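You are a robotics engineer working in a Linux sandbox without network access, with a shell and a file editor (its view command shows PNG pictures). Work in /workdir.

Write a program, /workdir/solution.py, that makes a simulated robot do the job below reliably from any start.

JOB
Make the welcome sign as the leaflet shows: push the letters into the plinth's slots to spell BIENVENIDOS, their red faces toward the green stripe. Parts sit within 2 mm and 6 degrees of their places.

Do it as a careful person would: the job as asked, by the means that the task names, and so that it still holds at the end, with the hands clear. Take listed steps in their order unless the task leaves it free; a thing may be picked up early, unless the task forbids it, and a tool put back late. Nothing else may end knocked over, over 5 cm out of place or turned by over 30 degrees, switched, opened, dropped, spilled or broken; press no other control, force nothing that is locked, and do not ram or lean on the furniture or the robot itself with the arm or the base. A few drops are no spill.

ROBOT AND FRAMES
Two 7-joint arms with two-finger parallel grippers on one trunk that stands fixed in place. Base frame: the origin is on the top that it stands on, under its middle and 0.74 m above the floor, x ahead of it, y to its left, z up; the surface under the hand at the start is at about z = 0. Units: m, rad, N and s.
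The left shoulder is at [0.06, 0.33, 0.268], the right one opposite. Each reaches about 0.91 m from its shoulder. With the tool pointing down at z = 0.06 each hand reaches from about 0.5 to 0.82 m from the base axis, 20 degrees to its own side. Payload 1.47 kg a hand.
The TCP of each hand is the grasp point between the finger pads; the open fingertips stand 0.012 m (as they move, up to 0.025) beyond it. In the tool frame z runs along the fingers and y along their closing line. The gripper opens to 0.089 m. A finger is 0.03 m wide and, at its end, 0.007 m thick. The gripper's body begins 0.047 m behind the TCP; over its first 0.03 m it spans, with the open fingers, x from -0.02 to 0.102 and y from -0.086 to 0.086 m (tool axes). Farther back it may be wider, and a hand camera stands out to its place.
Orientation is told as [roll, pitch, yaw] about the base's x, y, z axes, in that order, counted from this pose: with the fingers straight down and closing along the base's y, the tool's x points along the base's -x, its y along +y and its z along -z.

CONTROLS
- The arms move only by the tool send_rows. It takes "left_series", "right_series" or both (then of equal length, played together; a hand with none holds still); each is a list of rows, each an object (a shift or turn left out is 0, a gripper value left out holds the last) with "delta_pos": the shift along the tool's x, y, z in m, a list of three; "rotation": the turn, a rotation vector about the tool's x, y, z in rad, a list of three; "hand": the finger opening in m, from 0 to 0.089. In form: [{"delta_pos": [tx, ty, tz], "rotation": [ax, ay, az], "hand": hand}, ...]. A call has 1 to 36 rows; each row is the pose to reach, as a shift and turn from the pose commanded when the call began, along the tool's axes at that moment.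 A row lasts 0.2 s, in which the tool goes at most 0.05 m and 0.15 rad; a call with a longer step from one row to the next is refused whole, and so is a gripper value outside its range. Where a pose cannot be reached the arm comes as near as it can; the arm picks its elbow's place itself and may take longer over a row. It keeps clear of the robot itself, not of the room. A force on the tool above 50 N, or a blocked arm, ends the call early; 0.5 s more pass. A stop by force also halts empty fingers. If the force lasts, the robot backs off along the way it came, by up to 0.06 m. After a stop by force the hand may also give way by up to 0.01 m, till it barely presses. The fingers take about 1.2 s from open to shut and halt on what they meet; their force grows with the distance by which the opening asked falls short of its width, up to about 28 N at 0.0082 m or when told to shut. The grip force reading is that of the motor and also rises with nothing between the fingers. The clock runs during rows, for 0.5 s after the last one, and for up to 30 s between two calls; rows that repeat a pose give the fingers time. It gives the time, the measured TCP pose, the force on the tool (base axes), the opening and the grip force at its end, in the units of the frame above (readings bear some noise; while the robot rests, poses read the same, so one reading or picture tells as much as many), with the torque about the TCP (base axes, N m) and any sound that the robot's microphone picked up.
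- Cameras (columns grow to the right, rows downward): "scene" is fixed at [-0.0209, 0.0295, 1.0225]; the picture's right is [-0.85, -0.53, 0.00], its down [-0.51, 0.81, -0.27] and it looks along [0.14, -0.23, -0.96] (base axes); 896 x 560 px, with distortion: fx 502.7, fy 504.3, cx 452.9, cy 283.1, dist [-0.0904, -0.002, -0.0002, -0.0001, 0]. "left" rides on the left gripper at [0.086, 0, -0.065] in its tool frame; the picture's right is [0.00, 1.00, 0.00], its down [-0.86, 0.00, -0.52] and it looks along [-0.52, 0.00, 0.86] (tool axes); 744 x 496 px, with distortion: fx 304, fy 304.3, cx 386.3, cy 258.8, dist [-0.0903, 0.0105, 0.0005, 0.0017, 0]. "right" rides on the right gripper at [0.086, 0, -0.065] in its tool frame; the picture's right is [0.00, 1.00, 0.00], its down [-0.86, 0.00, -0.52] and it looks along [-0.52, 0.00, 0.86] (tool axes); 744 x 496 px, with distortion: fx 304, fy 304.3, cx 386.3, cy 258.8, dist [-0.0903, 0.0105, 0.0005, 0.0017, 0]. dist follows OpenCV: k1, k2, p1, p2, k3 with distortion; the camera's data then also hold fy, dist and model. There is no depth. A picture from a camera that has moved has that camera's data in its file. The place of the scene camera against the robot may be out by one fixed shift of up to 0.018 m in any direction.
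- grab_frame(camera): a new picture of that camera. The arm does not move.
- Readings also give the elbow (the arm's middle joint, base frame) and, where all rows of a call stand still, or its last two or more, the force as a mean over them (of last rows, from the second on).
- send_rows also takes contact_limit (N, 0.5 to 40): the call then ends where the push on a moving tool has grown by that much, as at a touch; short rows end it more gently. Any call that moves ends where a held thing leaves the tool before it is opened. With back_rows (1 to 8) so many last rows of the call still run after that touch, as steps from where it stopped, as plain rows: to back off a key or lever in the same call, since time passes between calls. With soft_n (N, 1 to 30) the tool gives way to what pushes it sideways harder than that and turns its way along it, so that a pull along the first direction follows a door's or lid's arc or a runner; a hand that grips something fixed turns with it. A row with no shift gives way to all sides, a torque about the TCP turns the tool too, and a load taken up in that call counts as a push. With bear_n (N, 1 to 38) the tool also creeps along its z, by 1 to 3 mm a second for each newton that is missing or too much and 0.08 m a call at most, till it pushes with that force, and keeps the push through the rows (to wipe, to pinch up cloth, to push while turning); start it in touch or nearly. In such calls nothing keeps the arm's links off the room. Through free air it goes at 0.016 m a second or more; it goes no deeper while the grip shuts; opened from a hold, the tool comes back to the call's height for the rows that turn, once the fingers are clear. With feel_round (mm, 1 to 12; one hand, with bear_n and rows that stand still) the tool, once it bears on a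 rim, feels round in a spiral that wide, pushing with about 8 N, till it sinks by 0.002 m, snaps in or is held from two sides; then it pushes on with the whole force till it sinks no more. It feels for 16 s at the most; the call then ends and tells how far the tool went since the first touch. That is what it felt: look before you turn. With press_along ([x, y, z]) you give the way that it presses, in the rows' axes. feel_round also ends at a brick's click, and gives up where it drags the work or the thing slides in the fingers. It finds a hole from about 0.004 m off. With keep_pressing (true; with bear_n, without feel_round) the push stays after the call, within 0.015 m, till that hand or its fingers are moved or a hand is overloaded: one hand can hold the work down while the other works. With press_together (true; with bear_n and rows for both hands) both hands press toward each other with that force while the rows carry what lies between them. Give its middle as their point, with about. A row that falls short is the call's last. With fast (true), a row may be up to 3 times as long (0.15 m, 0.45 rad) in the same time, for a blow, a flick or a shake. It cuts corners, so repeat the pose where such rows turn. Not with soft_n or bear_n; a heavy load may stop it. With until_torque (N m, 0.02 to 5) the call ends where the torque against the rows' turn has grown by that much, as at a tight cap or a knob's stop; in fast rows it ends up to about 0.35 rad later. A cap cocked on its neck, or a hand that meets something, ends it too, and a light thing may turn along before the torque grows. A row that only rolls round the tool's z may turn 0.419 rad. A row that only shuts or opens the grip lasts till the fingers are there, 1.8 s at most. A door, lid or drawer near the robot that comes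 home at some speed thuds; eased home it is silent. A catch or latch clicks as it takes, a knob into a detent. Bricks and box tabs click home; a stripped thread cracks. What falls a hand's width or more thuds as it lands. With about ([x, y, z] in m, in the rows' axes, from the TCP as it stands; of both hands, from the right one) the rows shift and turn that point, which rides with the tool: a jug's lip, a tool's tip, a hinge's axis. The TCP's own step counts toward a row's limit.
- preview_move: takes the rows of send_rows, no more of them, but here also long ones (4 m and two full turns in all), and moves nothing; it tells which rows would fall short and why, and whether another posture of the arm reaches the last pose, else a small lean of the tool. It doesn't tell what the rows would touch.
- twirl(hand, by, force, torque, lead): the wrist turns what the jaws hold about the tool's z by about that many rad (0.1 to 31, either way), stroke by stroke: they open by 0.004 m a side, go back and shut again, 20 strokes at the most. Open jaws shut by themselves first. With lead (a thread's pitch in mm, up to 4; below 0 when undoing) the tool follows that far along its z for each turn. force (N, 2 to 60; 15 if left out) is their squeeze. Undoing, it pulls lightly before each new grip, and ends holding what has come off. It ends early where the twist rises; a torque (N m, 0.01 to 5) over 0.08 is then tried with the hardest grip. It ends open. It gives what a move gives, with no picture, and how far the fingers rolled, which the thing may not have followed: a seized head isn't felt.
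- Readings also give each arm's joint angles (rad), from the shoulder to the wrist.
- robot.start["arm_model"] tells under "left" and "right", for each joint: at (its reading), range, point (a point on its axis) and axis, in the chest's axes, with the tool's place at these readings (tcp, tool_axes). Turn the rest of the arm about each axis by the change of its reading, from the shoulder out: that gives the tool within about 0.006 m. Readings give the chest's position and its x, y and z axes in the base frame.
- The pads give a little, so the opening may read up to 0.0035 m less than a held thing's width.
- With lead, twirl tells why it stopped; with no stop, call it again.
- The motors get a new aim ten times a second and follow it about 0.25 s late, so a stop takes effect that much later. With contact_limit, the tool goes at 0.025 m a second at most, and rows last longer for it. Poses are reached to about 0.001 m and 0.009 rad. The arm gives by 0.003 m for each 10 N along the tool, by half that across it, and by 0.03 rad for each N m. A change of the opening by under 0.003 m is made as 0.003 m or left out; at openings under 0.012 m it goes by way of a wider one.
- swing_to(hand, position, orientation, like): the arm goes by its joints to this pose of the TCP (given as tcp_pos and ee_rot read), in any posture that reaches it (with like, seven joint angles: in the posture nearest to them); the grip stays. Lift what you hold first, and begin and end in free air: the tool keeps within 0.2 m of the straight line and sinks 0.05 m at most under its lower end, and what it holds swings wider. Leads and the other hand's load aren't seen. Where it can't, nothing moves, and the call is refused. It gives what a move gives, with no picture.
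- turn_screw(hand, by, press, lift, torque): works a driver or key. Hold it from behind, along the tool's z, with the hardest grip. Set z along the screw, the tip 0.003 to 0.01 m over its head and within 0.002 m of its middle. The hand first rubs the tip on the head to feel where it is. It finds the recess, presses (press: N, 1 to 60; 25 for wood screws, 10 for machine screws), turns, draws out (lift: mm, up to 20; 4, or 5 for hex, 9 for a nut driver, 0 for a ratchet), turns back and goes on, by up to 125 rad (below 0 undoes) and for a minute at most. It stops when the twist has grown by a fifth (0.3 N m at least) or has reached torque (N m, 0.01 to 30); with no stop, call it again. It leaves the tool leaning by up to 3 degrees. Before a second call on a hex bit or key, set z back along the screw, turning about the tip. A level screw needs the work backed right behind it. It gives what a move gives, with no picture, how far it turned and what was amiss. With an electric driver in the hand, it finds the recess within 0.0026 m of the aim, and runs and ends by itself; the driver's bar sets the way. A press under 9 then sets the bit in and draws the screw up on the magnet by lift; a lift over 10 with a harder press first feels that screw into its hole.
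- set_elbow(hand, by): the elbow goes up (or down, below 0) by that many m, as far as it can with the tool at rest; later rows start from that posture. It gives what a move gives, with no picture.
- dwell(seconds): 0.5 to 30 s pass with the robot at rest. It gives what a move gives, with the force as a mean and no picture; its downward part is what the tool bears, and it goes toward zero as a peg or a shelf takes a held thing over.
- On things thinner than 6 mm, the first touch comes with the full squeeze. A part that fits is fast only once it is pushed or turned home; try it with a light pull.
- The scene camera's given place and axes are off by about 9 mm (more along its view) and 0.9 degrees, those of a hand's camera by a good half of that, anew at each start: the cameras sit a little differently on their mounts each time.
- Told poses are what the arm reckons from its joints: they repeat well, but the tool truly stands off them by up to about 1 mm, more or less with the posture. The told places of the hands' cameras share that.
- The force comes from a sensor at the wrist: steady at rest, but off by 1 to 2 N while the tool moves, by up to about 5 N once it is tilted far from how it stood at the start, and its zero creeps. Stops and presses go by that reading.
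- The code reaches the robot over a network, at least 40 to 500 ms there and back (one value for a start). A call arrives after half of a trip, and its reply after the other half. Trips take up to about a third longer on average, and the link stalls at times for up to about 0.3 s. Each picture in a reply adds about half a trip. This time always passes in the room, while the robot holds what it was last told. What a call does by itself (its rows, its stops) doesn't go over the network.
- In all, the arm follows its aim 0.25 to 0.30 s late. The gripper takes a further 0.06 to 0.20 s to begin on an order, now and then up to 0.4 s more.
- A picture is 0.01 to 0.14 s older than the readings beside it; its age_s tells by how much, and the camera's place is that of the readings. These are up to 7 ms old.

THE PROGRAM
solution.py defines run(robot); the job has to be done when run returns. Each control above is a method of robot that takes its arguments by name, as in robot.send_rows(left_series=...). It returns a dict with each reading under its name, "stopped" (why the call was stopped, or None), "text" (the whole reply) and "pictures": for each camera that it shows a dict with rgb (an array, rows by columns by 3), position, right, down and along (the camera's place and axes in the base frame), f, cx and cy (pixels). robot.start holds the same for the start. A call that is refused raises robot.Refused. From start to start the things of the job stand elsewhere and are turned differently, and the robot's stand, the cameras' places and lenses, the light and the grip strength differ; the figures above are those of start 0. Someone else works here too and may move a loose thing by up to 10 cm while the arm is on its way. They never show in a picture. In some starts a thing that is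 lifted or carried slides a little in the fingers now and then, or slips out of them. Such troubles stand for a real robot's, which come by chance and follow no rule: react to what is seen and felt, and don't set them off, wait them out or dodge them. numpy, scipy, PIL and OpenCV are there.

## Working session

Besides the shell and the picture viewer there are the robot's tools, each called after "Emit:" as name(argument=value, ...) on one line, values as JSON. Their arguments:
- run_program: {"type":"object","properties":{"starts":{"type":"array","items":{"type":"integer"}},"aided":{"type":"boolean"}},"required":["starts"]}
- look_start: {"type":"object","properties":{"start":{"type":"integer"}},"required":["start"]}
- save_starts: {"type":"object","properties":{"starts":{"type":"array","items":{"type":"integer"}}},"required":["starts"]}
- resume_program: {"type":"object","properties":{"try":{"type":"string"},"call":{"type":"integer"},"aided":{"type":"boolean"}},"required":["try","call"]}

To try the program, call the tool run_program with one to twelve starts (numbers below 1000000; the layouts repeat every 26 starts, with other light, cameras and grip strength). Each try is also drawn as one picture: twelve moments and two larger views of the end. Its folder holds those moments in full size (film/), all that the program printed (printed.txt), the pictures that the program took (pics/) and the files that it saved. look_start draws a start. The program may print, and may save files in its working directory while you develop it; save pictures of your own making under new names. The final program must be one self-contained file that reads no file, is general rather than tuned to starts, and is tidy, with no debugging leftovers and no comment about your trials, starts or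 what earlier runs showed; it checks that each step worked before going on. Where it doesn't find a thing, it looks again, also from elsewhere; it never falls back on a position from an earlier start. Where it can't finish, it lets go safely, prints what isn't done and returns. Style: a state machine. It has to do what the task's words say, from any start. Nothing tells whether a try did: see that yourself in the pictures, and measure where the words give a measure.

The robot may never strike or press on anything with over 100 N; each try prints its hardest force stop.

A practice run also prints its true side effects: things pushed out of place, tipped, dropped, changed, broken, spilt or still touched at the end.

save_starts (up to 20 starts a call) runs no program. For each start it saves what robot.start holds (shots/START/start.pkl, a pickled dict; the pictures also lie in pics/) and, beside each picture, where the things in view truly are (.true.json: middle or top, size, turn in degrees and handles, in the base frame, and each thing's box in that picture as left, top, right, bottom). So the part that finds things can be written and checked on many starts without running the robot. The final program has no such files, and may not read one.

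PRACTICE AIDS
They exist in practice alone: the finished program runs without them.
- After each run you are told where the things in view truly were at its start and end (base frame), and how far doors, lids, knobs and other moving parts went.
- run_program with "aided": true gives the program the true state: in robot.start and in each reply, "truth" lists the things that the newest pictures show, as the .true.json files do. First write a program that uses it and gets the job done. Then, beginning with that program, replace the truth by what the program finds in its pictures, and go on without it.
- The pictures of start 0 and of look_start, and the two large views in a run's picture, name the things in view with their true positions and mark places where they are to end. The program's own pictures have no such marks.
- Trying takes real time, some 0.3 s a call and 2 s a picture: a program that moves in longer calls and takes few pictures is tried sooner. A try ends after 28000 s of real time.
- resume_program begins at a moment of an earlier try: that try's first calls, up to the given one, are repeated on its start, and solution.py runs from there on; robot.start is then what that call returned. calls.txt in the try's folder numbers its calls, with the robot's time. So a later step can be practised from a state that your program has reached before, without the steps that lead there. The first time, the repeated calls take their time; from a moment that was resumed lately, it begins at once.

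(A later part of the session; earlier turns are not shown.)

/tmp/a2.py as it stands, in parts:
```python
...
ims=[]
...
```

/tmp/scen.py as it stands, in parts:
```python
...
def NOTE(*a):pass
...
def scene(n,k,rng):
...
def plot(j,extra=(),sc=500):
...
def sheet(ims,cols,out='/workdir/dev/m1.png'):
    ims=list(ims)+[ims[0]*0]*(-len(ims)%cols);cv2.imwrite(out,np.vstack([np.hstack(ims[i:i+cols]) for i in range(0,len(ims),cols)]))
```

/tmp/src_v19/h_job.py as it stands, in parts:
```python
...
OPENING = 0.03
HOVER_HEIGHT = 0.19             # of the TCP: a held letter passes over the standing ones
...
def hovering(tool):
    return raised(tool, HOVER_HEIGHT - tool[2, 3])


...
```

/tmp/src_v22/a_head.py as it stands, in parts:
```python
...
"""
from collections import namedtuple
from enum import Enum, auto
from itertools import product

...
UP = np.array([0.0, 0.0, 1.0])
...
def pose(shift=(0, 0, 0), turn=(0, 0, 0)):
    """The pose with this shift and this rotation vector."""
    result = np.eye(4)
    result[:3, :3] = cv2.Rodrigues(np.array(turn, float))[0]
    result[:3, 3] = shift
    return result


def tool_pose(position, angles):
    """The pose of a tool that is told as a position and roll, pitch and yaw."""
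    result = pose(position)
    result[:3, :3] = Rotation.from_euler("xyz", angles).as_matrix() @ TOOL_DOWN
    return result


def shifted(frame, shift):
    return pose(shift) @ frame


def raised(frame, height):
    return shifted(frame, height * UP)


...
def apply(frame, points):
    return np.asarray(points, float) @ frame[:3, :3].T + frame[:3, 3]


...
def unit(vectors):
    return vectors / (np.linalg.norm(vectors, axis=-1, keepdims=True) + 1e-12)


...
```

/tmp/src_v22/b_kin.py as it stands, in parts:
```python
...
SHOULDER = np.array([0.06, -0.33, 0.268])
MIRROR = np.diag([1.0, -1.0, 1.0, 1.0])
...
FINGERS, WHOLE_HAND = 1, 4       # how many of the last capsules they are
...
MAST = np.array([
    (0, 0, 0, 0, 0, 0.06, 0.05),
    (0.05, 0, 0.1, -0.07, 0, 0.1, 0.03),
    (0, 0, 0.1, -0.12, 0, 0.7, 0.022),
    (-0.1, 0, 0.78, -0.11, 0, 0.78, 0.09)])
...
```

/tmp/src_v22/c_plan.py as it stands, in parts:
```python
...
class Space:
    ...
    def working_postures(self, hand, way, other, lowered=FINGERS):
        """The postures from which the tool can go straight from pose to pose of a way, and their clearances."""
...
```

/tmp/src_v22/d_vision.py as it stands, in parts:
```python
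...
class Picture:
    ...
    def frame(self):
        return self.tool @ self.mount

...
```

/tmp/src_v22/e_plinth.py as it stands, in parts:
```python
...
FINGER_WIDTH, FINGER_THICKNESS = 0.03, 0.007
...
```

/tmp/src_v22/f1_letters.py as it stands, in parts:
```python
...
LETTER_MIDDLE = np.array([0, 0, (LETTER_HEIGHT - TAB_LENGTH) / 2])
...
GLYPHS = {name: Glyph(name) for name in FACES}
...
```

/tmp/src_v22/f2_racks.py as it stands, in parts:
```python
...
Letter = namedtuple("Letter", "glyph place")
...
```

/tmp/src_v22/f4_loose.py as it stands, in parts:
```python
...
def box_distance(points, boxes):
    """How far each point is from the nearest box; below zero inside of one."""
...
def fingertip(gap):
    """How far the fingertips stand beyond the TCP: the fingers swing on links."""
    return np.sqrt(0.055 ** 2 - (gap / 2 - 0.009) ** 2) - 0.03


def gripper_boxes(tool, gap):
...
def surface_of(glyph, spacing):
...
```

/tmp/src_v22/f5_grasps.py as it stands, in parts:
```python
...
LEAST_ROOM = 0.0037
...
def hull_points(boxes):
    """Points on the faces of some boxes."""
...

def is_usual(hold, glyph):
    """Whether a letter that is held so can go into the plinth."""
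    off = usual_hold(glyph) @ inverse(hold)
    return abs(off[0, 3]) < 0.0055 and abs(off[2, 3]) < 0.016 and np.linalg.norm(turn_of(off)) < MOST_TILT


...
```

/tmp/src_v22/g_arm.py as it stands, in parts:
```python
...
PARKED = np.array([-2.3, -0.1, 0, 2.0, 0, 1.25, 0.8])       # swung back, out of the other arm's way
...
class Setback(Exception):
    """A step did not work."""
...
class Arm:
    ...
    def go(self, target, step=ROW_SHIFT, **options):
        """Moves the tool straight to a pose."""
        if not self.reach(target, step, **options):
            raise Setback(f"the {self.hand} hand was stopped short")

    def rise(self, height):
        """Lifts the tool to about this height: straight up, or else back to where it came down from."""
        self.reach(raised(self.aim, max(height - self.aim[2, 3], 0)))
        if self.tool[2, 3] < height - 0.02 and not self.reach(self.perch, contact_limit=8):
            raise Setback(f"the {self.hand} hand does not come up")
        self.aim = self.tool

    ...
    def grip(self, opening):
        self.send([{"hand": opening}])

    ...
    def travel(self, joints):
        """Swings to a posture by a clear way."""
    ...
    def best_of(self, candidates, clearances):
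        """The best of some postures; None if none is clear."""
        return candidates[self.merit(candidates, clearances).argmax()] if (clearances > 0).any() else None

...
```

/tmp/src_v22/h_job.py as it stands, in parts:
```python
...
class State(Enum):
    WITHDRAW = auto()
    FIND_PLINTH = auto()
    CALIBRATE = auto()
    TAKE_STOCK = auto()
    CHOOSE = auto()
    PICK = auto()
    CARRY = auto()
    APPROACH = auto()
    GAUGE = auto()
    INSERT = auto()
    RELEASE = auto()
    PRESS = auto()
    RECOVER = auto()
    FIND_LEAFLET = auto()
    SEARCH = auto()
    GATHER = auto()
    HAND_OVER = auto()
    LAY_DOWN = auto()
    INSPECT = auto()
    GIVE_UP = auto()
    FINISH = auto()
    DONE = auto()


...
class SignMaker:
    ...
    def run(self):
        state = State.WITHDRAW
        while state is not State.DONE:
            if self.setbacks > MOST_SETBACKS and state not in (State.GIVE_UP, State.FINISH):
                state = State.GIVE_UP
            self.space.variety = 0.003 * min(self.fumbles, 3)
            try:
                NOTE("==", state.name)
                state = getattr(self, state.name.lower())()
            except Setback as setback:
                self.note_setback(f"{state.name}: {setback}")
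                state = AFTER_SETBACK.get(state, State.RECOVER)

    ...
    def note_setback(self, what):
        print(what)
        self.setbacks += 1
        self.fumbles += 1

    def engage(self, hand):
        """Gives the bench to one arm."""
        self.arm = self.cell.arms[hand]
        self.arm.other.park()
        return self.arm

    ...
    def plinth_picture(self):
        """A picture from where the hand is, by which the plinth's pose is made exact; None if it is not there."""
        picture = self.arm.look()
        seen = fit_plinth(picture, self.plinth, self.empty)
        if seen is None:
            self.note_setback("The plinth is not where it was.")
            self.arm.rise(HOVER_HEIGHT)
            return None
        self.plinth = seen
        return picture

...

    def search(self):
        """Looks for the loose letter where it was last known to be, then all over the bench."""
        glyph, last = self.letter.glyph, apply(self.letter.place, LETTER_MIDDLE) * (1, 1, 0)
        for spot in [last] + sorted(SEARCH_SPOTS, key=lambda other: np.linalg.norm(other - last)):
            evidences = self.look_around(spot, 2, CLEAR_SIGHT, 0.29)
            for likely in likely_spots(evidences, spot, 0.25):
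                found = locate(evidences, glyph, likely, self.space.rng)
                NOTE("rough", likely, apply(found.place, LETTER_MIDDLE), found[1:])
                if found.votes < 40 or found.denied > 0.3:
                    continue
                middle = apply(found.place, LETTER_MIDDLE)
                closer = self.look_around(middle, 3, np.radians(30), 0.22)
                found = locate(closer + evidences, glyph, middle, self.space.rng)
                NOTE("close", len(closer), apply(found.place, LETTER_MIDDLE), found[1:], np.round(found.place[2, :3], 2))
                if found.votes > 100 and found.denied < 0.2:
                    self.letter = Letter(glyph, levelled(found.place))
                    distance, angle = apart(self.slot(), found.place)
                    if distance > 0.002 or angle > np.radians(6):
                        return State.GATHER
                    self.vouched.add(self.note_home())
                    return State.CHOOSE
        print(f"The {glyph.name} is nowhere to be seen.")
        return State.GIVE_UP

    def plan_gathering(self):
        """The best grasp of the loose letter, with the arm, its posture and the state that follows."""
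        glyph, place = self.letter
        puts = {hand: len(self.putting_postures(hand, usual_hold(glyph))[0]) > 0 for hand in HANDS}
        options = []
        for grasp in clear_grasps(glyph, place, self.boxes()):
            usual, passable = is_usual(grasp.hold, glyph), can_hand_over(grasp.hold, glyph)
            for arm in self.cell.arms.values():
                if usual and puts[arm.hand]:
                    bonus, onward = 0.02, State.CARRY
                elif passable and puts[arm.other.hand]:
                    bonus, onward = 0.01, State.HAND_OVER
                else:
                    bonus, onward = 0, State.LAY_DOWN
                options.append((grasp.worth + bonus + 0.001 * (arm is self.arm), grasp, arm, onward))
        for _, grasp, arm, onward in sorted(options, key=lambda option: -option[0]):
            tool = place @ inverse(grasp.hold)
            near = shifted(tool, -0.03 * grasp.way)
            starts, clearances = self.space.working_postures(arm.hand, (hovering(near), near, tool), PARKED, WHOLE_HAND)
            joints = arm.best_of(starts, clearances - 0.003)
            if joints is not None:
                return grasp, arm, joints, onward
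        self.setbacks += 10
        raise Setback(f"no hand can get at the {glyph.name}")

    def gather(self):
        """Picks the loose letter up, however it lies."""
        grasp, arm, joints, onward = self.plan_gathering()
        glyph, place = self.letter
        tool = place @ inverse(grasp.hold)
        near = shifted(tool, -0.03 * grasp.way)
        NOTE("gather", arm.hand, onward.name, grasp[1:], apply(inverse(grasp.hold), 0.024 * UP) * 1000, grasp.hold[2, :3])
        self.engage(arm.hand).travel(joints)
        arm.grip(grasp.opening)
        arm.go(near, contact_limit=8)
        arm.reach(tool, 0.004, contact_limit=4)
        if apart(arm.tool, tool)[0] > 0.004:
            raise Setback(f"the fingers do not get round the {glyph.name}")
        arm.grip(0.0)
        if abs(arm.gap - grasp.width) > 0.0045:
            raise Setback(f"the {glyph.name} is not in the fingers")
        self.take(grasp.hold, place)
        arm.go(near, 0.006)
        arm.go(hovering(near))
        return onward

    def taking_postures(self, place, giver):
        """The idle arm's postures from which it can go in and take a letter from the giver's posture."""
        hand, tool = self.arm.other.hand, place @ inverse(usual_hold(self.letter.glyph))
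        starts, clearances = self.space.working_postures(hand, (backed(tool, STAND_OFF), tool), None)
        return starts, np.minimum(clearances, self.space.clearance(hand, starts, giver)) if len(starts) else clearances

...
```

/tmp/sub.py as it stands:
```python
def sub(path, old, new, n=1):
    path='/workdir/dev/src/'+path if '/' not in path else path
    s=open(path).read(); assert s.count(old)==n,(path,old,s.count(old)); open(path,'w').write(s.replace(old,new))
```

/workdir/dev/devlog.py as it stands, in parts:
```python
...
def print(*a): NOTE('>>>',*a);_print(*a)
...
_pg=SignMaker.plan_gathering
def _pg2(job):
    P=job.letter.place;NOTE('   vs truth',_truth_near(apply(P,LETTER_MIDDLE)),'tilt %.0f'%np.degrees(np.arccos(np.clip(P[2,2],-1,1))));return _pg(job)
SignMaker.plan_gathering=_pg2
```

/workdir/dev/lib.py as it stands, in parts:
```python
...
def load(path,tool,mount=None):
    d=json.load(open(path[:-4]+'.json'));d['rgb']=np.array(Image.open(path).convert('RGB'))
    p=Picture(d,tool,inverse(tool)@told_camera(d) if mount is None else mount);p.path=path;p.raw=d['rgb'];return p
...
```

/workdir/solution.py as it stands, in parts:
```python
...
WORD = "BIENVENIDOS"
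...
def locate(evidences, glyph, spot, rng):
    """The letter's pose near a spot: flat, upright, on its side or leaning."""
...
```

```bash
cd /workdir; python3 - <<'E'
exec(open('/tmp/sub.py').read())
sub('f5_grasps.py','''def is_usual(hold, glyph):''','''def pressing_tools(glyph, place):
    """Poses of the shut hand with the lowest edge of its fingertips on a loose letter, the upright ones first."""
    surface = surface_of(glyph, 0.003)
    points = apply(place, surface.points[unit(surface.areas) @ place[2, :3] > 0.6])
    spots = [points[np.linalg.norm(points - anchor, axis=1).argmin()]
             for anchor in apply(raised(place, 0.02), np.outer((0.025, 0, 0.055), UP))]
    for lean, spot, yaw in product(np.radians((0, 20, -20, 40, -40)), spots, np.radians(np.arange(0, 360, 30))):
        yield tool_pose(spot, (0, lean, yaw)) @ pose((np.sign(lean) * FINGER_WIDTH / 2, 0, -fingertip(0)))


def passes(points, shift, boxes, room):
    """Whether some points keep this much room from the boxes all along a shift."""
    shares = np.linspace(1, 0, int(np.linalg.norm(shift) / 0.012) + 2)
    return all(box_distance(points + share * shift, boxes).min() > room for share in shares)


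def dragging_shifts(glyph, place, boxes):
    """Level shifts on which a loose letter meets nothing; first those that end in the open, away from the robot."""
    corners = apply(raised(place, 0.004), surface_of(glyph, 0.005).points)
    walls = [wall for wall in boxes if wall.frame[2, 3] + wall.half[2] > corners[:, 2].min()]
    posts = np.array([SHOULDER, apply(MIRROR, SHOULDER), MAST[0, :3]])[:, :2]
    headings, options = np.radians(np.arange(0, 360, 15)), []
    for heading, length in product(headings, (0.02, 0.04, 0.07, 0.11, 0.16)):
        shift = length * np.array([np.cos(heading), np.sin(heading), 0])
        if passes(corners, shift, walls, -0.004):
            room = np.minimum(box_distance(corners + shift, walls), 0.03)
            reach = np.linalg.norm(posts - (corners.mean(axis=0) + shift)[:2], axis=1).min()
            options.append((room.min() + room.mean() + min(reach, 0.18) - 0.15 * length, shift))
    return [shift for _, shift in sorted(options, key=lambda option: -option[0])]


def is_usual(hold, glyph):''')
sub('h_job.py','''    GATHER = auto()
''','''    GATHER = auto()
    DRAG = auto()
''')
sub('h_job.py','''    def plan_gathering(self):
        """The best grasp of the loose letter, with the arm, its posture and the state that follows."""
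        glyph, place = self.letter
''','''    def plan_gathering(self, glyph, place):
        """The best grasp of a loose letter, with the arm, its posture and the state that follows; or None."""
''')
sub('h_job.py','''        self.setbacks += 10
        raise Setback(f"no hand can get at the {glyph.name}")
''','''        return None
''')
sub('h_job.py','''        grasp, arm, joints, onward = self.plan_gathering()
        glyph, place = self.letter
''','''        glyph, place = self.letter
        plan = self.plan_gathering(glyph, place)
        if plan is None:
            return State.DRAG
        grasp, arm, joints, onward = plan
''')
sub('h_job.py','''    def taking_postures(self, place, giver):''','''    def possible_drags(self):
        """The ways to drag the loose letter, each as the arm, its posture, the tool's pose and the shift."""
        boxes, hand = self.boxes(), raised(np.eye(4), 0)
        hand = hull_points(gripper_boxes(np.eye(4), 0))
        presses = [(arm, tool) for tool in pressing_tools(*self.letter) for arm in self.cell.arms.values()
                   if box_distance(apply(tool, hand), boxes).min() > LEAST_ROOM
                   and len(self.space.working_postures(arm.hand, (hovering(tool), tool), PARKED, WHOLE_HAND)[0])]
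        for shift in dragging_shifts(*self.letter, boxes):
            for arm, tool in presses:
                if passes(apply(tool, hand), shift, boxes, LEAST_ROOM):
                    way = (hovering(tool), tool, shifted(tool, shift), hovering(shifted(tool, shift)))
                    starts, clearances = self.space.working_postures(arm.hand, way, PARKED, WHOLE_HAND)
                    joints = arm.best_of(starts, clearances - 0.003)
                    if joints is not None:
                        yield arm, joints, tool, shift
                        break

    def plan_dragging(self):
        """A drag after which the loose letter can be gripped, or else the one that promises most; or None."""
        (glyph, place), drags = self.letter, list(islice(self.possible_drags(), 8))
        freeing = (drag for drag in drags if self.plan_gathering(glyph, shifted(place, drag[-1])))
        return next(freeing, drags[0] if drags else None)

    def drag(self):
        """Draws a letter that cannot be gripped where it lies into the open, under the fingertips."""
        glyph, place = self.letter
        plan = self.plan_dragging()
        if plan is None:
            print(f"No hand can get at the {glyph.name}.")
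            return State.GIVE_UP
        self.note_setback(f"The {glyph.name} has to be drawn into the open.")
        arm, joints, tool, shift = plan
        NOTE("drag", arm.hand, tool[:3, 3], tool[:3, 2], shift)
        self.engage(arm.hand).travel(joints)
        arm.grip(0.0)
        arm.go(raised(tool, 0.012), contact_limit=8)
        if arm.reach(raised(tool, -0.006), 0.001, contact_limit=3):
            raise Setback(f"the fingertips did not meet the {glyph.name}")
        arm.reach(raised(arm.aim, -0.0015))
        arm.reach(shifted(arm.aim, shift), 0.005, contact_limit=10)
        self.letter = Letter(glyph, shifted(place, (arm.tool[:3, 3] - tool[:3, 3]) * (1, 1, 0)))
        arm.rise(HOVER_HEIGHT)
        arm.grip(OPENING)
        return State.SEARCH

    def taking_postures(self, place, giver):''')
sub('h_job.py','''        boxes, hand = self.boxes(), raised(np.eye(4), 0)
        hand = hull_points(gripper_boxes(np.eye(4), 0))
''','''        boxes, hand = self.boxes(), hull_points(gripper_boxes(np.eye(4), 0))
''')
sub('a_head.py','from itertools import product','from itertools import islice, product')
sub('/workdir/dev/devlog.py','def _pg2(job):','def _pg2(job,*a):')
sub('/workdir/dev/devlog.py','return _pg(job)','return _pg(job,*a)')
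E
cat > /tmp/c4.py <<'E'
exec(open('/tmp/scen.py').read())
part=int(sys.argv[1]);rng=np.random.default_rng(part);ims=[]
for i,c in enumerate(pickle.load(open(f'/tmp/c3_{part}.pkl','rb'))):
    if not c['r'].startswith('NONE'): continue
    j=scene(c['n'],c['k'],rng);j.stock=[Letter(GLYPHS[g],p) for g,p in c['stock']];g=j.letter.glyph;P=c['P'];o=[];ex=[(apply(P,g.corners),(0,0,255))];t0=time.process_time();ok=False
    for rep in range(3):
        j.letter=Letter(g,P);d=j.plan_dragging()
        if d is None: o.append('NO DRAG');break
        P=shifted(P,d[3]);o.append('%s lean %.0f %s'%(d[0].hand,np.degrees(np.arccos(-d[2][2,2])),d[3][:2].round(2)));ex.append((apply(P,g.corners),(0,160,0)))
        p=j.plan_gathering(g,P)
        if p: o.append(p[3].name);ok=True;break
    print(part,i,c['n'],g.name,apply(c['P'],LETTER_MIDDLE).round(3),*o,'OK' if ok else 'FAIL','%.0fs'%(time.process_time()-t0),flush=True)
    im=plot(j,ex,400)[90:];cv2.putText(im,f'{part} {i} {ok}',(5,15),0,0.5,(0,0,255))
    if not ok: ims.append(im)
if ims: sheet(ims,3,f'/workdir/dev/m{part+1}.png')
E
timeout 560 python3 /tmp/c4.py 0 > /tmp/o0 2>&1 & timeout 560 python3 /tmp/c4.py 1 > /tmp/o1 2>&1; wait; cat /tmp/o0 /tmp/o1
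```

```text
0 28 4 B [0.148 0.164 0.023] left lean 20 [ 0.01 -0.02] LAY_DOWN OK 8s
0 37 6 I [0.15  0.163 0.023] left lean 0 [-0.01 -0.02] LAY_DOWN OK 6s
0 62 10 B [ 0.164 -0.383  0.005] right lean 20 [ 0.01 -0.01] LAY_DOWN OK 10s
0 63 10 S [ 0.144 -0.358  0.005] NO DRAG FAIL 4s
0 66 10 V [ 0.104 -0.252  0.005] NO DRAG FAIL 5s
0 71 10 E [0.08  0.068 0.005] NO DRAG FAIL 6s
0 75 13 E [0.183 0.07  0.005] left lean 0 [0.11 0.  ] HAND_OVER OK 6s
0 76 13 B [ 0.128 -0.268  0.005] NO DRAG FAIL 8s
0 82 13 O [ 0.112 -0.016  0.005] NO DRAG FAIL 6s
0 90 15 B [ 0.211 -0.473  0.023] right lean 0 [ 0.03 -0.11] LAY_DOWN OK 7s
0 95 15 I [ 0.108 -0.022  0.005] left lean 20 [-0.08 -0.14] HAND_OVER OK 16s
0 103 17 E [0.18  0.084 0.005] left lean 0 [0.16 0.  ] HAND_OVER OK 7s
0 104 17 D [ 0.155 -0.39   0.005] right lean 20 [-0.02  0.  ] LAY_DOWN OK 18s
0 116 19 I [0.126 0.23  0.023] NO DRAG FAIL 3s
0 121 21 O [ 0.089 -0.007  0.005] NO DRAG FAIL 11s
0 128 21 N [0.122 0.051 0.005] left lean 20 [0.02 0.03] HAND_OVER OK 11s
0 130 21 E [0.137 0.144 0.023] NO DRAG FAIL 2s
0 132 23 I [0.142 0.208 0.023] left lean 0 [0.11 0.11] HAND_OVER OK 8s
0 136 23 D [0.083 0.014 0.005] NO DRAG FAIL 6s
1 0 1 E [ 0.183 -0.337  0.005] right lean 0 [-0.04  0.15] HAND_OVER OK 8s
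/tmp/c4.py:9: RuntimeWarning: invalid value encountered in arccos
  P=shifted(P,d[3]);o.append('%s lean %.0f %s'%(d[0].hand,np.degrees(np.arccos(-d[2][2,2])),d[3][:2].round(2)));ex.append((apply(P,g.corners),(0,160,0)))
1 3 1 D [0.137 0.035 0.005] left lean nan [0.02 0.03] LAY_DOWN OK 9s
1 19 3 N [ 0.156 -0.38   0.005] right lean 0 [ 0.01 -0.02] LAY_DOWN OK 5s
1 20 3 I [ 0.192 -0.332  0.043] right lean 0 [0.04 0.06] HAND_OVER OK 8s
1 26 5 E [ 0.158 -0.317  0.005] NO DRAG FAIL 3s
1 34 5 N [0.146 0.077 0.005] left lean 0 [ 0.02 -0.01] LAY_DOWN OK 7s
1 35 5 N [ 0.235 -0.066  0.043] left lean 0 [0.04 0.  ] HAND_OVER OK 9s
1 42 7 N [ 0.056 -0.426  0.005] right lean 20 [-0.1  -0.06] HAND_OVER OK 6s
1 43 7 I [0.125 0.036 0.005] right lean 20 [0.11 0.03] HAND_OVER OK 8s
1 49 9 V [ 0.13  -0.03   0.005] left lean 0 [-0.   -0.11] HAND_OVER OK 8s
1 50 9 N [ 0.156 -0.317  0.005] NO DRAG FAIL 4s
1 51 9 I [0.177 0.096 0.005] left lean 0 [0.16 0.  ] HAND_OVER OK 6s
1 61 12 V [ 0.193 -0.465  0.023] right lean 0 [-0.04 -0.01] LAY_DOWN OK 7s
1 62 12 I [ 0.137 -0.402  0.005] right lean 20 [0.02 0.  ] right lean 0 [ 0.02 -0.01] LAY_DOWN OK 22s
1 65 12 O [ 0.159 -0.383  0.005] right lean 0 [-0.01  0.01] right lean 0 [ 0.01 -0.01] right lean 0 [-0.01  0.01] FAIL 57s
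1 66 12 V [ 0.131 -0.02   0.043] NO DRAG FAIL 4s
1 72 14 I [ 0.144 -0.289  0.005] right lean 20 [0.   0.16] HAND_OVER OK 13s
1 88 16 E [ 0.11  -0.401  0.005] NO DRAG FAIL 3s
1 89 16 D [ 0.291 -0.18   0.043] left lean 0 [0.04 0.  ] HAND_OVER OK 10s
1 113 20 N [ 0.166 -0.285  0.005] right lean nan [-0.03  0.11] HAND_OVER OK 15s
1 117 20 O [ 0.166 -0.355  0.005] right lean 0 [-0.   -0.02] LAY_DOWN OK 16s
1 118 20 O [ 0.157 -0.386  0.005] right lean 40 [-0.01  0.02] right lean 40 [ 0.02 -0.01] LAY_DOWN OK 32s
1 126 22 S [0.118 0.01  0.005] left lean 40 [0.02 0.03] HAND_OVER OK 18s
1 127 22 I [ 0.206 -0.043  0.043] left lean 0 [-0.03 -0.02] HAND_OVER OK 7s
1 129 22 I [ 0.15  -0.344  0.005] NO DRAG FAIL 3s
1 131 22 B [0.187 0.084 0.005] left lean 0 [0.16 0.  ] LAY_DOWN OK 5s
```

```bash
cd /workdir; python3 - <<'E'
exec(open('/tmp/sub.py').read())
sub('f5_grasps.py','''        if passes(corners, shift, walls, -0.004):
''','''        if (corners + shift)[:, 0].min() > 0.03 and passes(corners, shift, walls, -0.004):
''')
sub('h_job.py','''            except Setback as setback:
''','''            except (Setback, ValueError, IndexError, cv2.error) as setback:
''')
sub('h_job.py','''    def search(self):
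''','''    def is_lost_letter(self, found, evidences):
        """Whether the pictures bear out a find, and better than they do any other letter that is unaccounted for."""
        lost = Counter(WORD[slot] for slot in self.empty) - Counter(letter.glyph.name for letter in self.stock)
        rivals = (locate(evidences, GLYPHS[name], apply(found.place, LETTER_MIDDLE), self.space.rng)
                  for name in lost if name != self.letter.glyph.name)
        return found.votes > 100 and found.denied < 0.2 and all(rival.votes < found.votes for rival in rivals)

    def search(self):
''')
sub('h_job.py','''                if found.votes > 100 and found.denied < 0.2:
''','''                if self.is_lost_letter(found, closer + evidences):
''')
sub('a_head.py','from collections import namedtuple','from collections import Counter, namedtuple')
E
python3 -c "import numpy as np; print(issubclass(np.linalg.LinAlgError, ValueError))"; dev/build.sh dev/devlog.py; wc -l solution.py
```

```text
True
2330 solution.py
```

Emit:
run_program(starts=[110,112,116,118,130,131,132,133])

```text
start 110: the program ran to its end; ended at 1311 s after 694 calls; force stops 0; side effects: none; picture: runs/023_start110/film.png
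truly, at the start (base frame, m): sign plinth middle [0.222, -0.182, 0.019], turned -93.0 degrees; red letter b middle [0.175, -0.52, 0.043], turned -90.0 degrees; red letter i middle [0.175, 0.21, 0.043], turned -90.0 degrees; red letter e middle [0.235, 0.15, 0.043], turned -90.0 degrees; red letter n middle [0.115, -0.46, 0.043], turned -90.0 degrees; red letter v middle [0.115, 0.21, 0.043], turned -90.0 degrees; red letter e middle [0.235, -0.52, 0.043], turned -90.0 degrees; red letter n middle [0.175, 0.15, 0.043], turned -90.0 degrees; red letter i middle [0.175, -0.46, 0.043], turned -90.0 degrees; red letter d middle [0.115, -0.52, 0.043], turned -90.0 degrees; red letter o middle [0.235, 0.21, 0.043], turned -90.0 degrees; red letter s middle [0.115, 0.15, 0.043], turned -90.0 degrees; leaflet middle [0.437, -0.174, 0.133], turned -100.0 degrees
truly, at the end (base frame, m): sign plinth middle [0.216, -0.182, 0.019], turned -95.0 degrees; red letter b middle [0.232, 0.004, 0.063], turned -95.0 degrees; red letter i middle [0.229, -0.029, 0.063], turned -95.0 degrees; red letter e middle [0.226, -0.061, 0.063], turned -95.0 degrees; red letter n middle [0.212, -0.223, 0.063], turned -95.0 degrees; red letter v middle [0.219, -0.143, 0.063], turned -95.0 degrees; red letter e middle [0.216, -0.184, 0.063], turned -95.0 degrees; red letter n middle [0.223, -0.101, 0.063], turned -95.0 degrees; red letter i middle [0.209, -0.258, 0.063], turned -95.0 degrees; red letter d middle [0.206, -0.291, 0.063], turned -95.0 degrees; red letter o middle [0.203, -0.33, 0.063], turned -95.0 degrees; red letter s middle [0.199, -0.369, 0.063], turned -95.0 degrees
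INSERT: the I does not go home
INSERT: the I does not go home
INSERT: the I does not go home
INSERT: the I does not go home
INSERT: the I does not go home
The I has to be put down and gripped afresh.
The plinth is not where it was.
INSERT: the right hand was stopped short
INSERT: the I does not go home
The I has to be put down and gripped afresh.
PICK: the right hand was stopped short
The sign is done.
filled 11 calls 694 clock 1310.3

start 112: the program ran to its end; ended at 662 s after 361 calls; force stops 0; side effects: none; picture: runs/023_start112/film.png
truly, at the start (base frame, m): sign plinth middle [0.216, -0.208, 0.019], turned 93.0 degrees; red letter b middle [0.175, -0.52, 0.043], turned -90.0 degrees; red letter i middle [0.175, 0.21, 0.043], turned -90.0 degrees; red letter e middle [0.235, 0.15, 0.043], turned -90.0 degrees; red letter n middle [0.115, -0.46, 0.043], turned -90.0 degrees; red letter v middle [0.115, 0.21, 0.043], turned -90.0 degrees; red letter e middle [0.235, -0.52, 0.043], turned -90.0 degrees; red letter n middle [0.175, 0.15, 0.043], turned -90.0 degrees; red letter i middle [0.175, -0.46, 0.043], turned -90.0 degrees; red letter d middle [0.115, -0.52, 0.043], turned -90.0 degrees; red letter o middle [0.235, 0.21, 0.043], turned -90.0 degrees; red letter s middle [0.115, 0.15, 0.043], turned -90.0 degrees; leaflet middle [0.433, -0.077, 0.133], turned -95.0 degrees
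truly, at the end (base frame, m): sign plinth middle [0.216, -0.208, 0.019], turned 93.0 degrees; red letter b middle [0.227, -0.395, 0.063], turned 93.0 degrees; red letter i middle [0.212, -0.132, 0.063], turned 93.0 degrees; red letter e middle [0.223, -0.329, 0.063], turned 93.0 degrees; red letter n middle [0.214, -0.167, 0.063], turned 93.0 degrees; red letter v middle [0.218, -0.247, 0.063], turned 93.0 degrees; red letter e middle [0.216, -0.206, 0.063], turned 93.0 degrees; red letter n middle [0.221, -0.289, 0.063], turned 93.0 degrees; red letter i middle [0.225, -0.361, 0.063], turned 93.0 degrees; red letter d middle [0.21, -0.099, 0.063], turned 93.0 degrees; red letter o middle [0.208, -0.06, 0.063], turned 93.0 degrees; red letter s middle [0.206, -0.021, 0.063], turned 93.0 degrees; handle bar middle [0.075, 0.62, 0.018], turned -90.0 degrees
The sign is done.
filled 11 calls 361 clock 661.6

start 116: the program ran to its end; ended at 1298 s after 806 calls; force stops 0; side effects: none; picture: runs/023_start116/film.png
truly, at the start (base frame, m): sign plinth middle [0.202, -0.181, 0.019], turned -81.0 degrees; red letter b middle [0.175, -0.52, 0.043], turned -90.0 degrees; red letter i middle [0.175, 0.21, 0.043], turned -90.0 degrees; red letter e middle [0.235, 0.15, 0.043], turned -90.0 degrees; red letter n middle [0.115, -0.46, 0.043], turned -90.0 degrees; red letter v middle [0.115, 0.21, 0.043], turned -90.0 degrees; red letter e middle [0.235, -0.52, 0.043], turned -90.0 degrees; red letter n middle [0.175, 0.15, 0.043], turned -90.0 degrees; red letter i middle [0.175, -0.46, 0.043], turned -90.0 degrees; red letter d middle [0.115, -0.52, 0.043], turned -90.0 degrees; red letter o middle [0.235, 0.21, 0.043], turned -90.0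 degrees; red letter s middle [0.115, 0.15, 0.043], turned -90.0 degrees; leaflet middle [0.482, -0.124, 0.133], turned -82.0 degrees
truly, at the end (base frame, m): sign plinth middle [0.202, -0.181, 0.019], turned -81.0 degrees; red letter b middle [0.174, 0.004, 0.063], turned -81.0 degrees; red letter i middle [0.179, -0.03, 0.063], turned -82.0 degrees; red letter e middle [0.184, -0.061, 0.063], turned -81.0 degrees; red letter n middle [0.208, -0.222, 0.063], turned -81.0 degrees; red letter v middle [0.196, -0.143, 0.063], turned -81.0 degrees; red letter e middle [0.202, -0.183, 0.063], turned -82.0 degrees; red letter n middle [0.189, -0.1, 0.063], turned -81.0 degrees; red letter d middle [0.218, -0.29, 0.063], turned -81.0 degrees; red letter o middle [0.224, -0.328, 0.063], turned -82.0 degrees
INSERT: the I does not go home
INSERT: the right hand was stopped short
INSERT: the right hand was stopped short
The I has to be put down and gripped afresh.
INSERT: the I does not go home
INSERT: the right hand was stopped short
INSERT: the I does not go home
The I has to be put down and gripped afresh.
INSERT: the D does not go home
INSERT: the D does not go home
INSERT: the right hand was stopped short
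The D has to be put down and gripped afresh.
The D has to be put down and gripped afresh.
PICK: the right hand was stopped short
The sign is done.
filled 11 calls 806 clock 1298.2

start 118: the program ran to its end; ended at 683 s after 430 calls; force stops 0; side effects: none; picture: runs/023_start118/film.png
truly, at the start (base frame, m): sign plinth middle [0.24, -0.145, 0.019], turned 82.0 degrees; red letter b middle [0.175, -0.52, 0.043], turned -90.0 degrees; red letter i middle [0.175, 0.21, 0.043], turned -90.0 degrees; red letter e middle [0.235, 0.15, 0.043], turned -90.0 degrees; red letter n middle [0.115, -0.46, 0.043], turned -90.0 degrees; red letter v middle [0.115, 0.21, 0.043], turned -90.0 degrees; red letter e middle [0.235, -0.52, 0.043], turned -90.0 degrees; red letter n middle [0.175, 0.15, 0.043], turned -90.0 degrees; red letter i middle [0.175, -0.46, 0.043], turned -90.0 degrees; red letter d middle [0.115, -0.52, 0.043], turned -90.0 degrees; red letter o middle [0.235, 0.21, 0.043], turned -90.0 degrees; red letter s middle [0.115, 0.15, 0.043], turned -90.0 degrees; leaflet middle [0.505, -0.124, 0.133], turned -84.0 degrees
truly, at the end (base frame, m): sign plinth middle [0.24, -0.145, 0.019], turned 82.0 degrees; red letter b middle [0.215, -0.33, 0.063], turned 82.0 degrees; red letter i middle [0.25, -0.069, 0.063], turned 82.0 degrees; red letter e middle [0.24, -0.143, 0.063], turned 82.0 degrees; red letter n middle [0.229, -0.226, 0.063], turned 82.0 degrees; red letter v middle [0.235, -0.183, 0.063], turned 82.0 degrees; red letter e middle [0.223, -0.265, 0.063], turned 82.0 degrees; red letter n middle [0.245, -0.104, 0.063], turned 82.0 degrees; red letter i middle [0.219, -0.297, 0.063], turned 82.0 degrees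; red letter d middle [0.255, -0.036, 0.063], turned 82.0 degrees; red letter o middle [0.26, 0.003, 0.063], turned 82.0 degrees; red letter s middle [0.265, 0.041, 0.063], turned 82.0 degrees
CARRY: the left arm was stopped on its way
The O has to be put down and gripped afresh.
The sign is done.
filled 11 calls 430 clock 683.2

start 130: the program ran to its end; ended at 2379 s after 1327 calls; force stops 1, the hardest at 101 N; side effects: sign leaflet is still touched; picture: runs/023_start130/film.png
truly, at the start (base frame, m): sign plinth middle [0.244, -0.181, 0.019], turned -106.0 degrees; red letter b middle [0.175, -0.52, 0.043], turned -90.0 degrees; red letter i middle [0.175, 0.21, 0.043], turned -90.0 degrees; red letter e middle [0.235, 0.15, 0.043], turned -90.0 degrees; red letter n middle [0.115, -0.46, 0.043], turned -90.0 degrees; red letter v middle [0.115, 0.21, 0.043], turned -90.0 degrees; red letter e middle [0.235, -0.52, 0.043], turned -90.0 degrees; red letter n middle [0.175, 0.15, 0.043], turned -90.0 degrees; red letter i middle [0.175, -0.46, 0.043], turned -90.0 degrees; red letter d middle [0.115, -0.52, 0.043], turned -90.0 degrees; red letter o middle [0.235, 0.21, 0.043], turned -90.0 degrees; red letter s middle [0.115, 0.15, 0.043], turned -90.0 degrees; leaflet middle [0.504, -0.119, 0.133], turned -97.0 degrees
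truly, at the end (base frame, m): sign plinth middle [0.241, -0.18, 0.019], turned -107.0 degrees; red letter b middle [0.295, -0.001, 0.063], turned -107.0 degrees; red letter i middle [0.285, -0.034, 0.063], turned -107.0 degrees; red letter e middle [0.276, -0.064, 0.063], turned -107.0 degrees; red letter n middle [0.151, -0.189, 0.005], turned -109.0 degrees; red letter v middle [0.252, -0.143, 0.063], turned -107.0 degrees; red letter e middle [0.241, -0.182, 0.063], turned -106.0 degrees; red letter n middle [0.264, -0.102, 0.063], turned -106.0 degrees; red letter i middle [0.189, 0.014, 0.037], turned 84.0 degrees; red letter o middle [0.235, 0.21, 0.043], turned -90.0 degrees; red letter s middle [0.115, 0.15, 0.043], turned -90.0 degrees; leaflet middle [0.565, -0.138, 0.14], turned -90.0 degrees; handle bar middle [0.075, 0.62, 0.018], turned -90.0 degrees
INSERT: the right hand was stopped short
INSERT: the right hand was stopped short
INSERT: the I does not go home
INSERT: the I does not go home
INSERT: the right hand was stopped short
The I has to be put down and gripped afresh.
GATHER: the fingers do not get round the I
GATHER: the fingers do not get round the I
GATHER: the fingers do not get round the I
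GATHER: the fingers do not get round the I
GATHER: the fingers do not get round the I
GATHER: the fingers do not get round the I
GATHER: the fingers do not get round the I
GATHER: the fingers do not get round the I
GATHER: the fingers do not get round the I
GATHER: the fingers do not get round the I
GATHER: the fingers do not get round the I
GATHER: the fingers do not get round the I
GATHER: the fingers do not get round the I
GATHER: the fingers do not get round the I
GATHER: the fingers do not get round the I
GATHER: the fingers do not get round the I
GATHER: the fingers do not get round the I
GATHER: the fingers do not get round the I
GATHER: the fingers do not get round the I
GATHER: the fingers do not get round the I
GATHER: the fingers do not get round the I
GATHER: the fingers do not get round the I
GATHER: the fingers do not get round the I
GATHER: the fingers do not get round the I
GATHER: the fingers do not get round the I
GATHER: the fingers do not get round the I
GATHER: the fingers do not get round the I
GATHER: the fingers do not get round the I
GATHER: the fingers do not get round the I
GATHER: the fingers do not get round the I
GATHER: the fingers do not get round the I
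GATHER: the fingers do not get round the I
GATHER: the fingers do not get round the I
GATHER: the fingers do not get round the I
GATHER: the fingers do not get round the I
Not done: the I in slot 8, the D in slot 9, the O in slot 10, the S in slot 11
FINISH: the right arm was stopped on its way
filled 7 calls 1327 clock 2379.3

start 131: the program ran to its end; ended at 1810 s after 1199 calls; force stops 0; side effects: none; picture: runs/023_start131/film.png
truly, at the start (base frame, m): sign plinth middle [0.241, -0.189, 0.019], turned -81.0 degrees; red letter b middle [0.175, -0.52, 0.043], turned -90.0 degrees; red letter i middle [0.175, 0.21, 0.043], turned -90.0 degrees; red letter e middle [0.235, 0.15, 0.043], turned -90.0 degrees; red letter n middle [0.115, -0.46, 0.043], turned -90.0 degrees; red letter v middle [0.115, 0.21, 0.043], turned -90.0 degrees; red letter e middle [0.235, -0.52, 0.043], turned -90.0 degrees; red letter n middle [0.175, 0.15, 0.043], turned -90.0 degrees; red letter i middle [0.175, -0.46, 0.043], turned -90.0 degrees; red letter d middle [0.115, -0.52, 0.043], turned -90.0 degrees; red letter o middle [0.235, 0.21, 0.043], turned -90.0 degrees; red letter s middle [0.115, 0.15, 0.043], turned -90.0 degrees; leaflet middle [0.466, -0.161, 0.133], turned -99.0 degrees
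truly, at the end (base frame, m): sign plinth middle [0.241, -0.188, 0.019], turned -81.0 degrees; red letter b middle [0.211, -0.004, 0.063], turned -81.0 degrees; red letter i middle [0.216, -0.037, 0.063], turned -81.0 degrees; red letter e middle [0.222, -0.068, 0.063], turned -81.0 degrees; red letter n middle [0.247, -0.229, 0.063], turned -81.0 degrees; red letter v middle [0.235, -0.15, 0.063], turned -81.0 degrees; red letter e middle [0.241, -0.19, 0.063], turned -81.0 degrees; red letter n middle [0.228, -0.107, 0.063], turned -81.0 degrees; red letter i middle [0.319, 0.003, 0.037], turned -51.0 degrees; red letter o middle [0.235, 0.21, 0.043], turned -90.0 degrees; red letter s middle [0.115, 0.15, 0.043], turned -90.0 degrees; handle bar middle [0.075, 0.62, 0.018], turned -90.0 degrees
INSERT: the I does not go home
INSERT: the right hand was stopped short
INSERT: the right hand was stopped short
The I has to be put down and gripped afresh.
INSERT: the right hand was stopped short
INSERT: the right hand was stopped short
INSERT: the right hand was stopped short
The I has to be put down and gripped afresh.
INSERT: the right hand was stopped short
INSERT: the right hand was stopped short
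INSERT: the I does not go home
The I has to be put down and gripped afresh.
INSERT: the right hand was stopped short
INSERT: the right hand was stopped short
INSERT: the right hand was stopped short
The I has to be put down and gripped afresh.
INSERT: the right hand was stopped short
INSERT: the right hand was stopped short
INSERT: the I does not go home
INSERT: the I does not go home
INSERT: the I does not go home
The I has to be put down and gripped afresh.
INSERT: the I does not go home
INSERT: the right hand was stopped short
INSERT: the right hand was stopped short
The I has to be put down and gripped afresh.
INSERT: the right hand was stopped short
INSERT: the I does not go home
INSERT: the I does not go home
The I has to be put down and gripped afresh.
INSERT: the I does not go home
INSERT: the I does not go home
INSERT: the I does not go home
The I has to be put down and gripped afresh.
INSERT: the I does not go home
INSERT: the I does not go home
INSERT: the I does not go home
The I has to be put down and gripped afresh.
INSERT: the I does not go home
INSERT: the I does not go home
INSERT: the I does not go home
Not done: the I in slot 8, the D in slot 9, the O in slot 10, the S in slot 11
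filled 7 calls 1199 clock 1810.5

start 132: the program ran to its end; ended at 568 s after 349 calls; force stops 0; side effects: none; picture: runs/023_start132/film.png
truly, at the start (base frame, m): sign plinth middle [0.301, -0.275, 0.019], turned 91.0 degrees; red letter b middle [0.175, -0.52, 0.043], turned -90.0 degrees; red letter i middle [0.175, 0.21, 0.043], turned -90.0 degrees; red letter e middle [0.235, 0.15, 0.043], turned -90.0 degrees; red letter n middle [0.115, -0.46, 0.043], turned -90.0 degrees; red letter v middle [0.115, 0.21, 0.043], turned -90.0 degrees; red letter e middle [0.235, -0.52, 0.043], turned -90.0 degrees; red letter n middle [0.175, 0.15, 0.043], turned -90.0 degrees; red letter i middle [0.175, -0.46, 0.043], turned -90.0 degrees; red letter d middle [0.115, -0.52, 0.043], turned -90.0 degrees; red letter o middle [0.235, 0.21, 0.043], turned -90.0 degrees; red letter s middle [0.115, 0.15, 0.043], turned -90.0 degrees; leaflet middle [0.508, -0.168, 0.133], turned -92.0 degrees
truly, at the end (base frame, m): sign plinth middle [0.301, -0.275, 0.019], turned 91.0 degrees; red letter b middle [0.303, -0.462, 0.063], turned 91.0 degrees; red letter i middle [0.303, -0.428, 0.063], turned 91.0 degrees; red letter e middle [0.301, -0.273, 0.063], turned 91.0 degrees; red letter n middle [0.301, -0.234, 0.063], turned 91.0 degrees; red letter v middle [0.301, -0.314, 0.063], turned 91.0 degrees; red letter e middle [0.303, -0.396, 0.063], turned 91.0 degrees; red letter n middle [0.302, -0.357, 0.063], turned 91.0 degrees; red letter i middle [0.3, -0.199, 0.063], turned 91.0 degrees; red letter d middle [0.3, -0.166, 0.063], turned 91.0 degrees; red letter o middle [0.299, -0.126, 0.063], turned 91.0 degrees; red letter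 s middle [0.299, -0.087, 0.063], turned 91.0 degrees; handle bar middle [0.075, 0.62, 0.018], turned -90.0 degrees
The sign is done.
filled 11 calls 349 clock 567.7

start 133: the program ran to its end; ended at 619 s after 357 calls; force stops 0; side effects: none; picture: runs/023_start133/film.png
truly, at the start (base frame, m): sign plinth middle [0.26, -0.15, 0.019], turned 81.0 degrees; red letter b middle [0.175, -0.52, 0.043], turned -90.0 degrees; red letter i middle [0.175, 0.21, 0.043], turned -90.0 degrees; red letter e middle [0.235, 0.15, 0.043], turned -90.0 degrees; red letter n middle [0.115, -0.46, 0.043], turned -90.0 degrees; red letter v middle [0.115, 0.21, 0.043], turned -90.0 degrees; red letter e middle [0.235, -0.52, 0.043], turned -90.0 degrees; red letter n middle [0.175, 0.15, 0.043], turned -90.0 degrees; red letter i middle [0.175, -0.46, 0.043], turned -90.0 degrees; red letter d middle [0.115, -0.52, 0.043], turned -90.0 degrees; red letter o middle [0.235, 0.21, 0.043], turned -90.0 degrees; red letter s middle [0.115, 0.15, 0.043], turned -90.0 degrees; leaflet middle [0.48, -0.135, 0.133], turned -86.0 degrees
truly, at the end (base frame, m): sign plinth middle [0.26, -0.15, 0.019], turned 81.0 degrees; red letter b middle [0.23, -0.335, 0.063], turned 81.0 degrees; red letter i middle [0.272, -0.075, 0.063], turned 81.0 degrees; red letter e middle [0.26, -0.149, 0.063], turned 81.0 degrees; red letter n middle [0.247, -0.231, 0.063], turned 81.0 degrees; red letter v middle [0.254, -0.188, 0.063], turned 81.0 degrees; red letter e middle [0.241, -0.27, 0.063], turned 81.0 degrees; red letter n middle [0.267, -0.109, 0.063], turned 81.0 degrees; red letter i middle [0.236, -0.302, 0.063], turned 81.0 degrees; red letter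 d middle [0.277, -0.042, 0.063], turned 81.0 degrees; red letter o middle [0.284, -0.003, 0.063], turned 81.0 degrees; red letter s middle [0.289, 0.035, 0.063], turned 81.0 degrees; handle bar middle [0.075, 0.62, 0.018], turned -90.0 degrees
The sign is done.
filled 11 calls 357 clock 618.5
```

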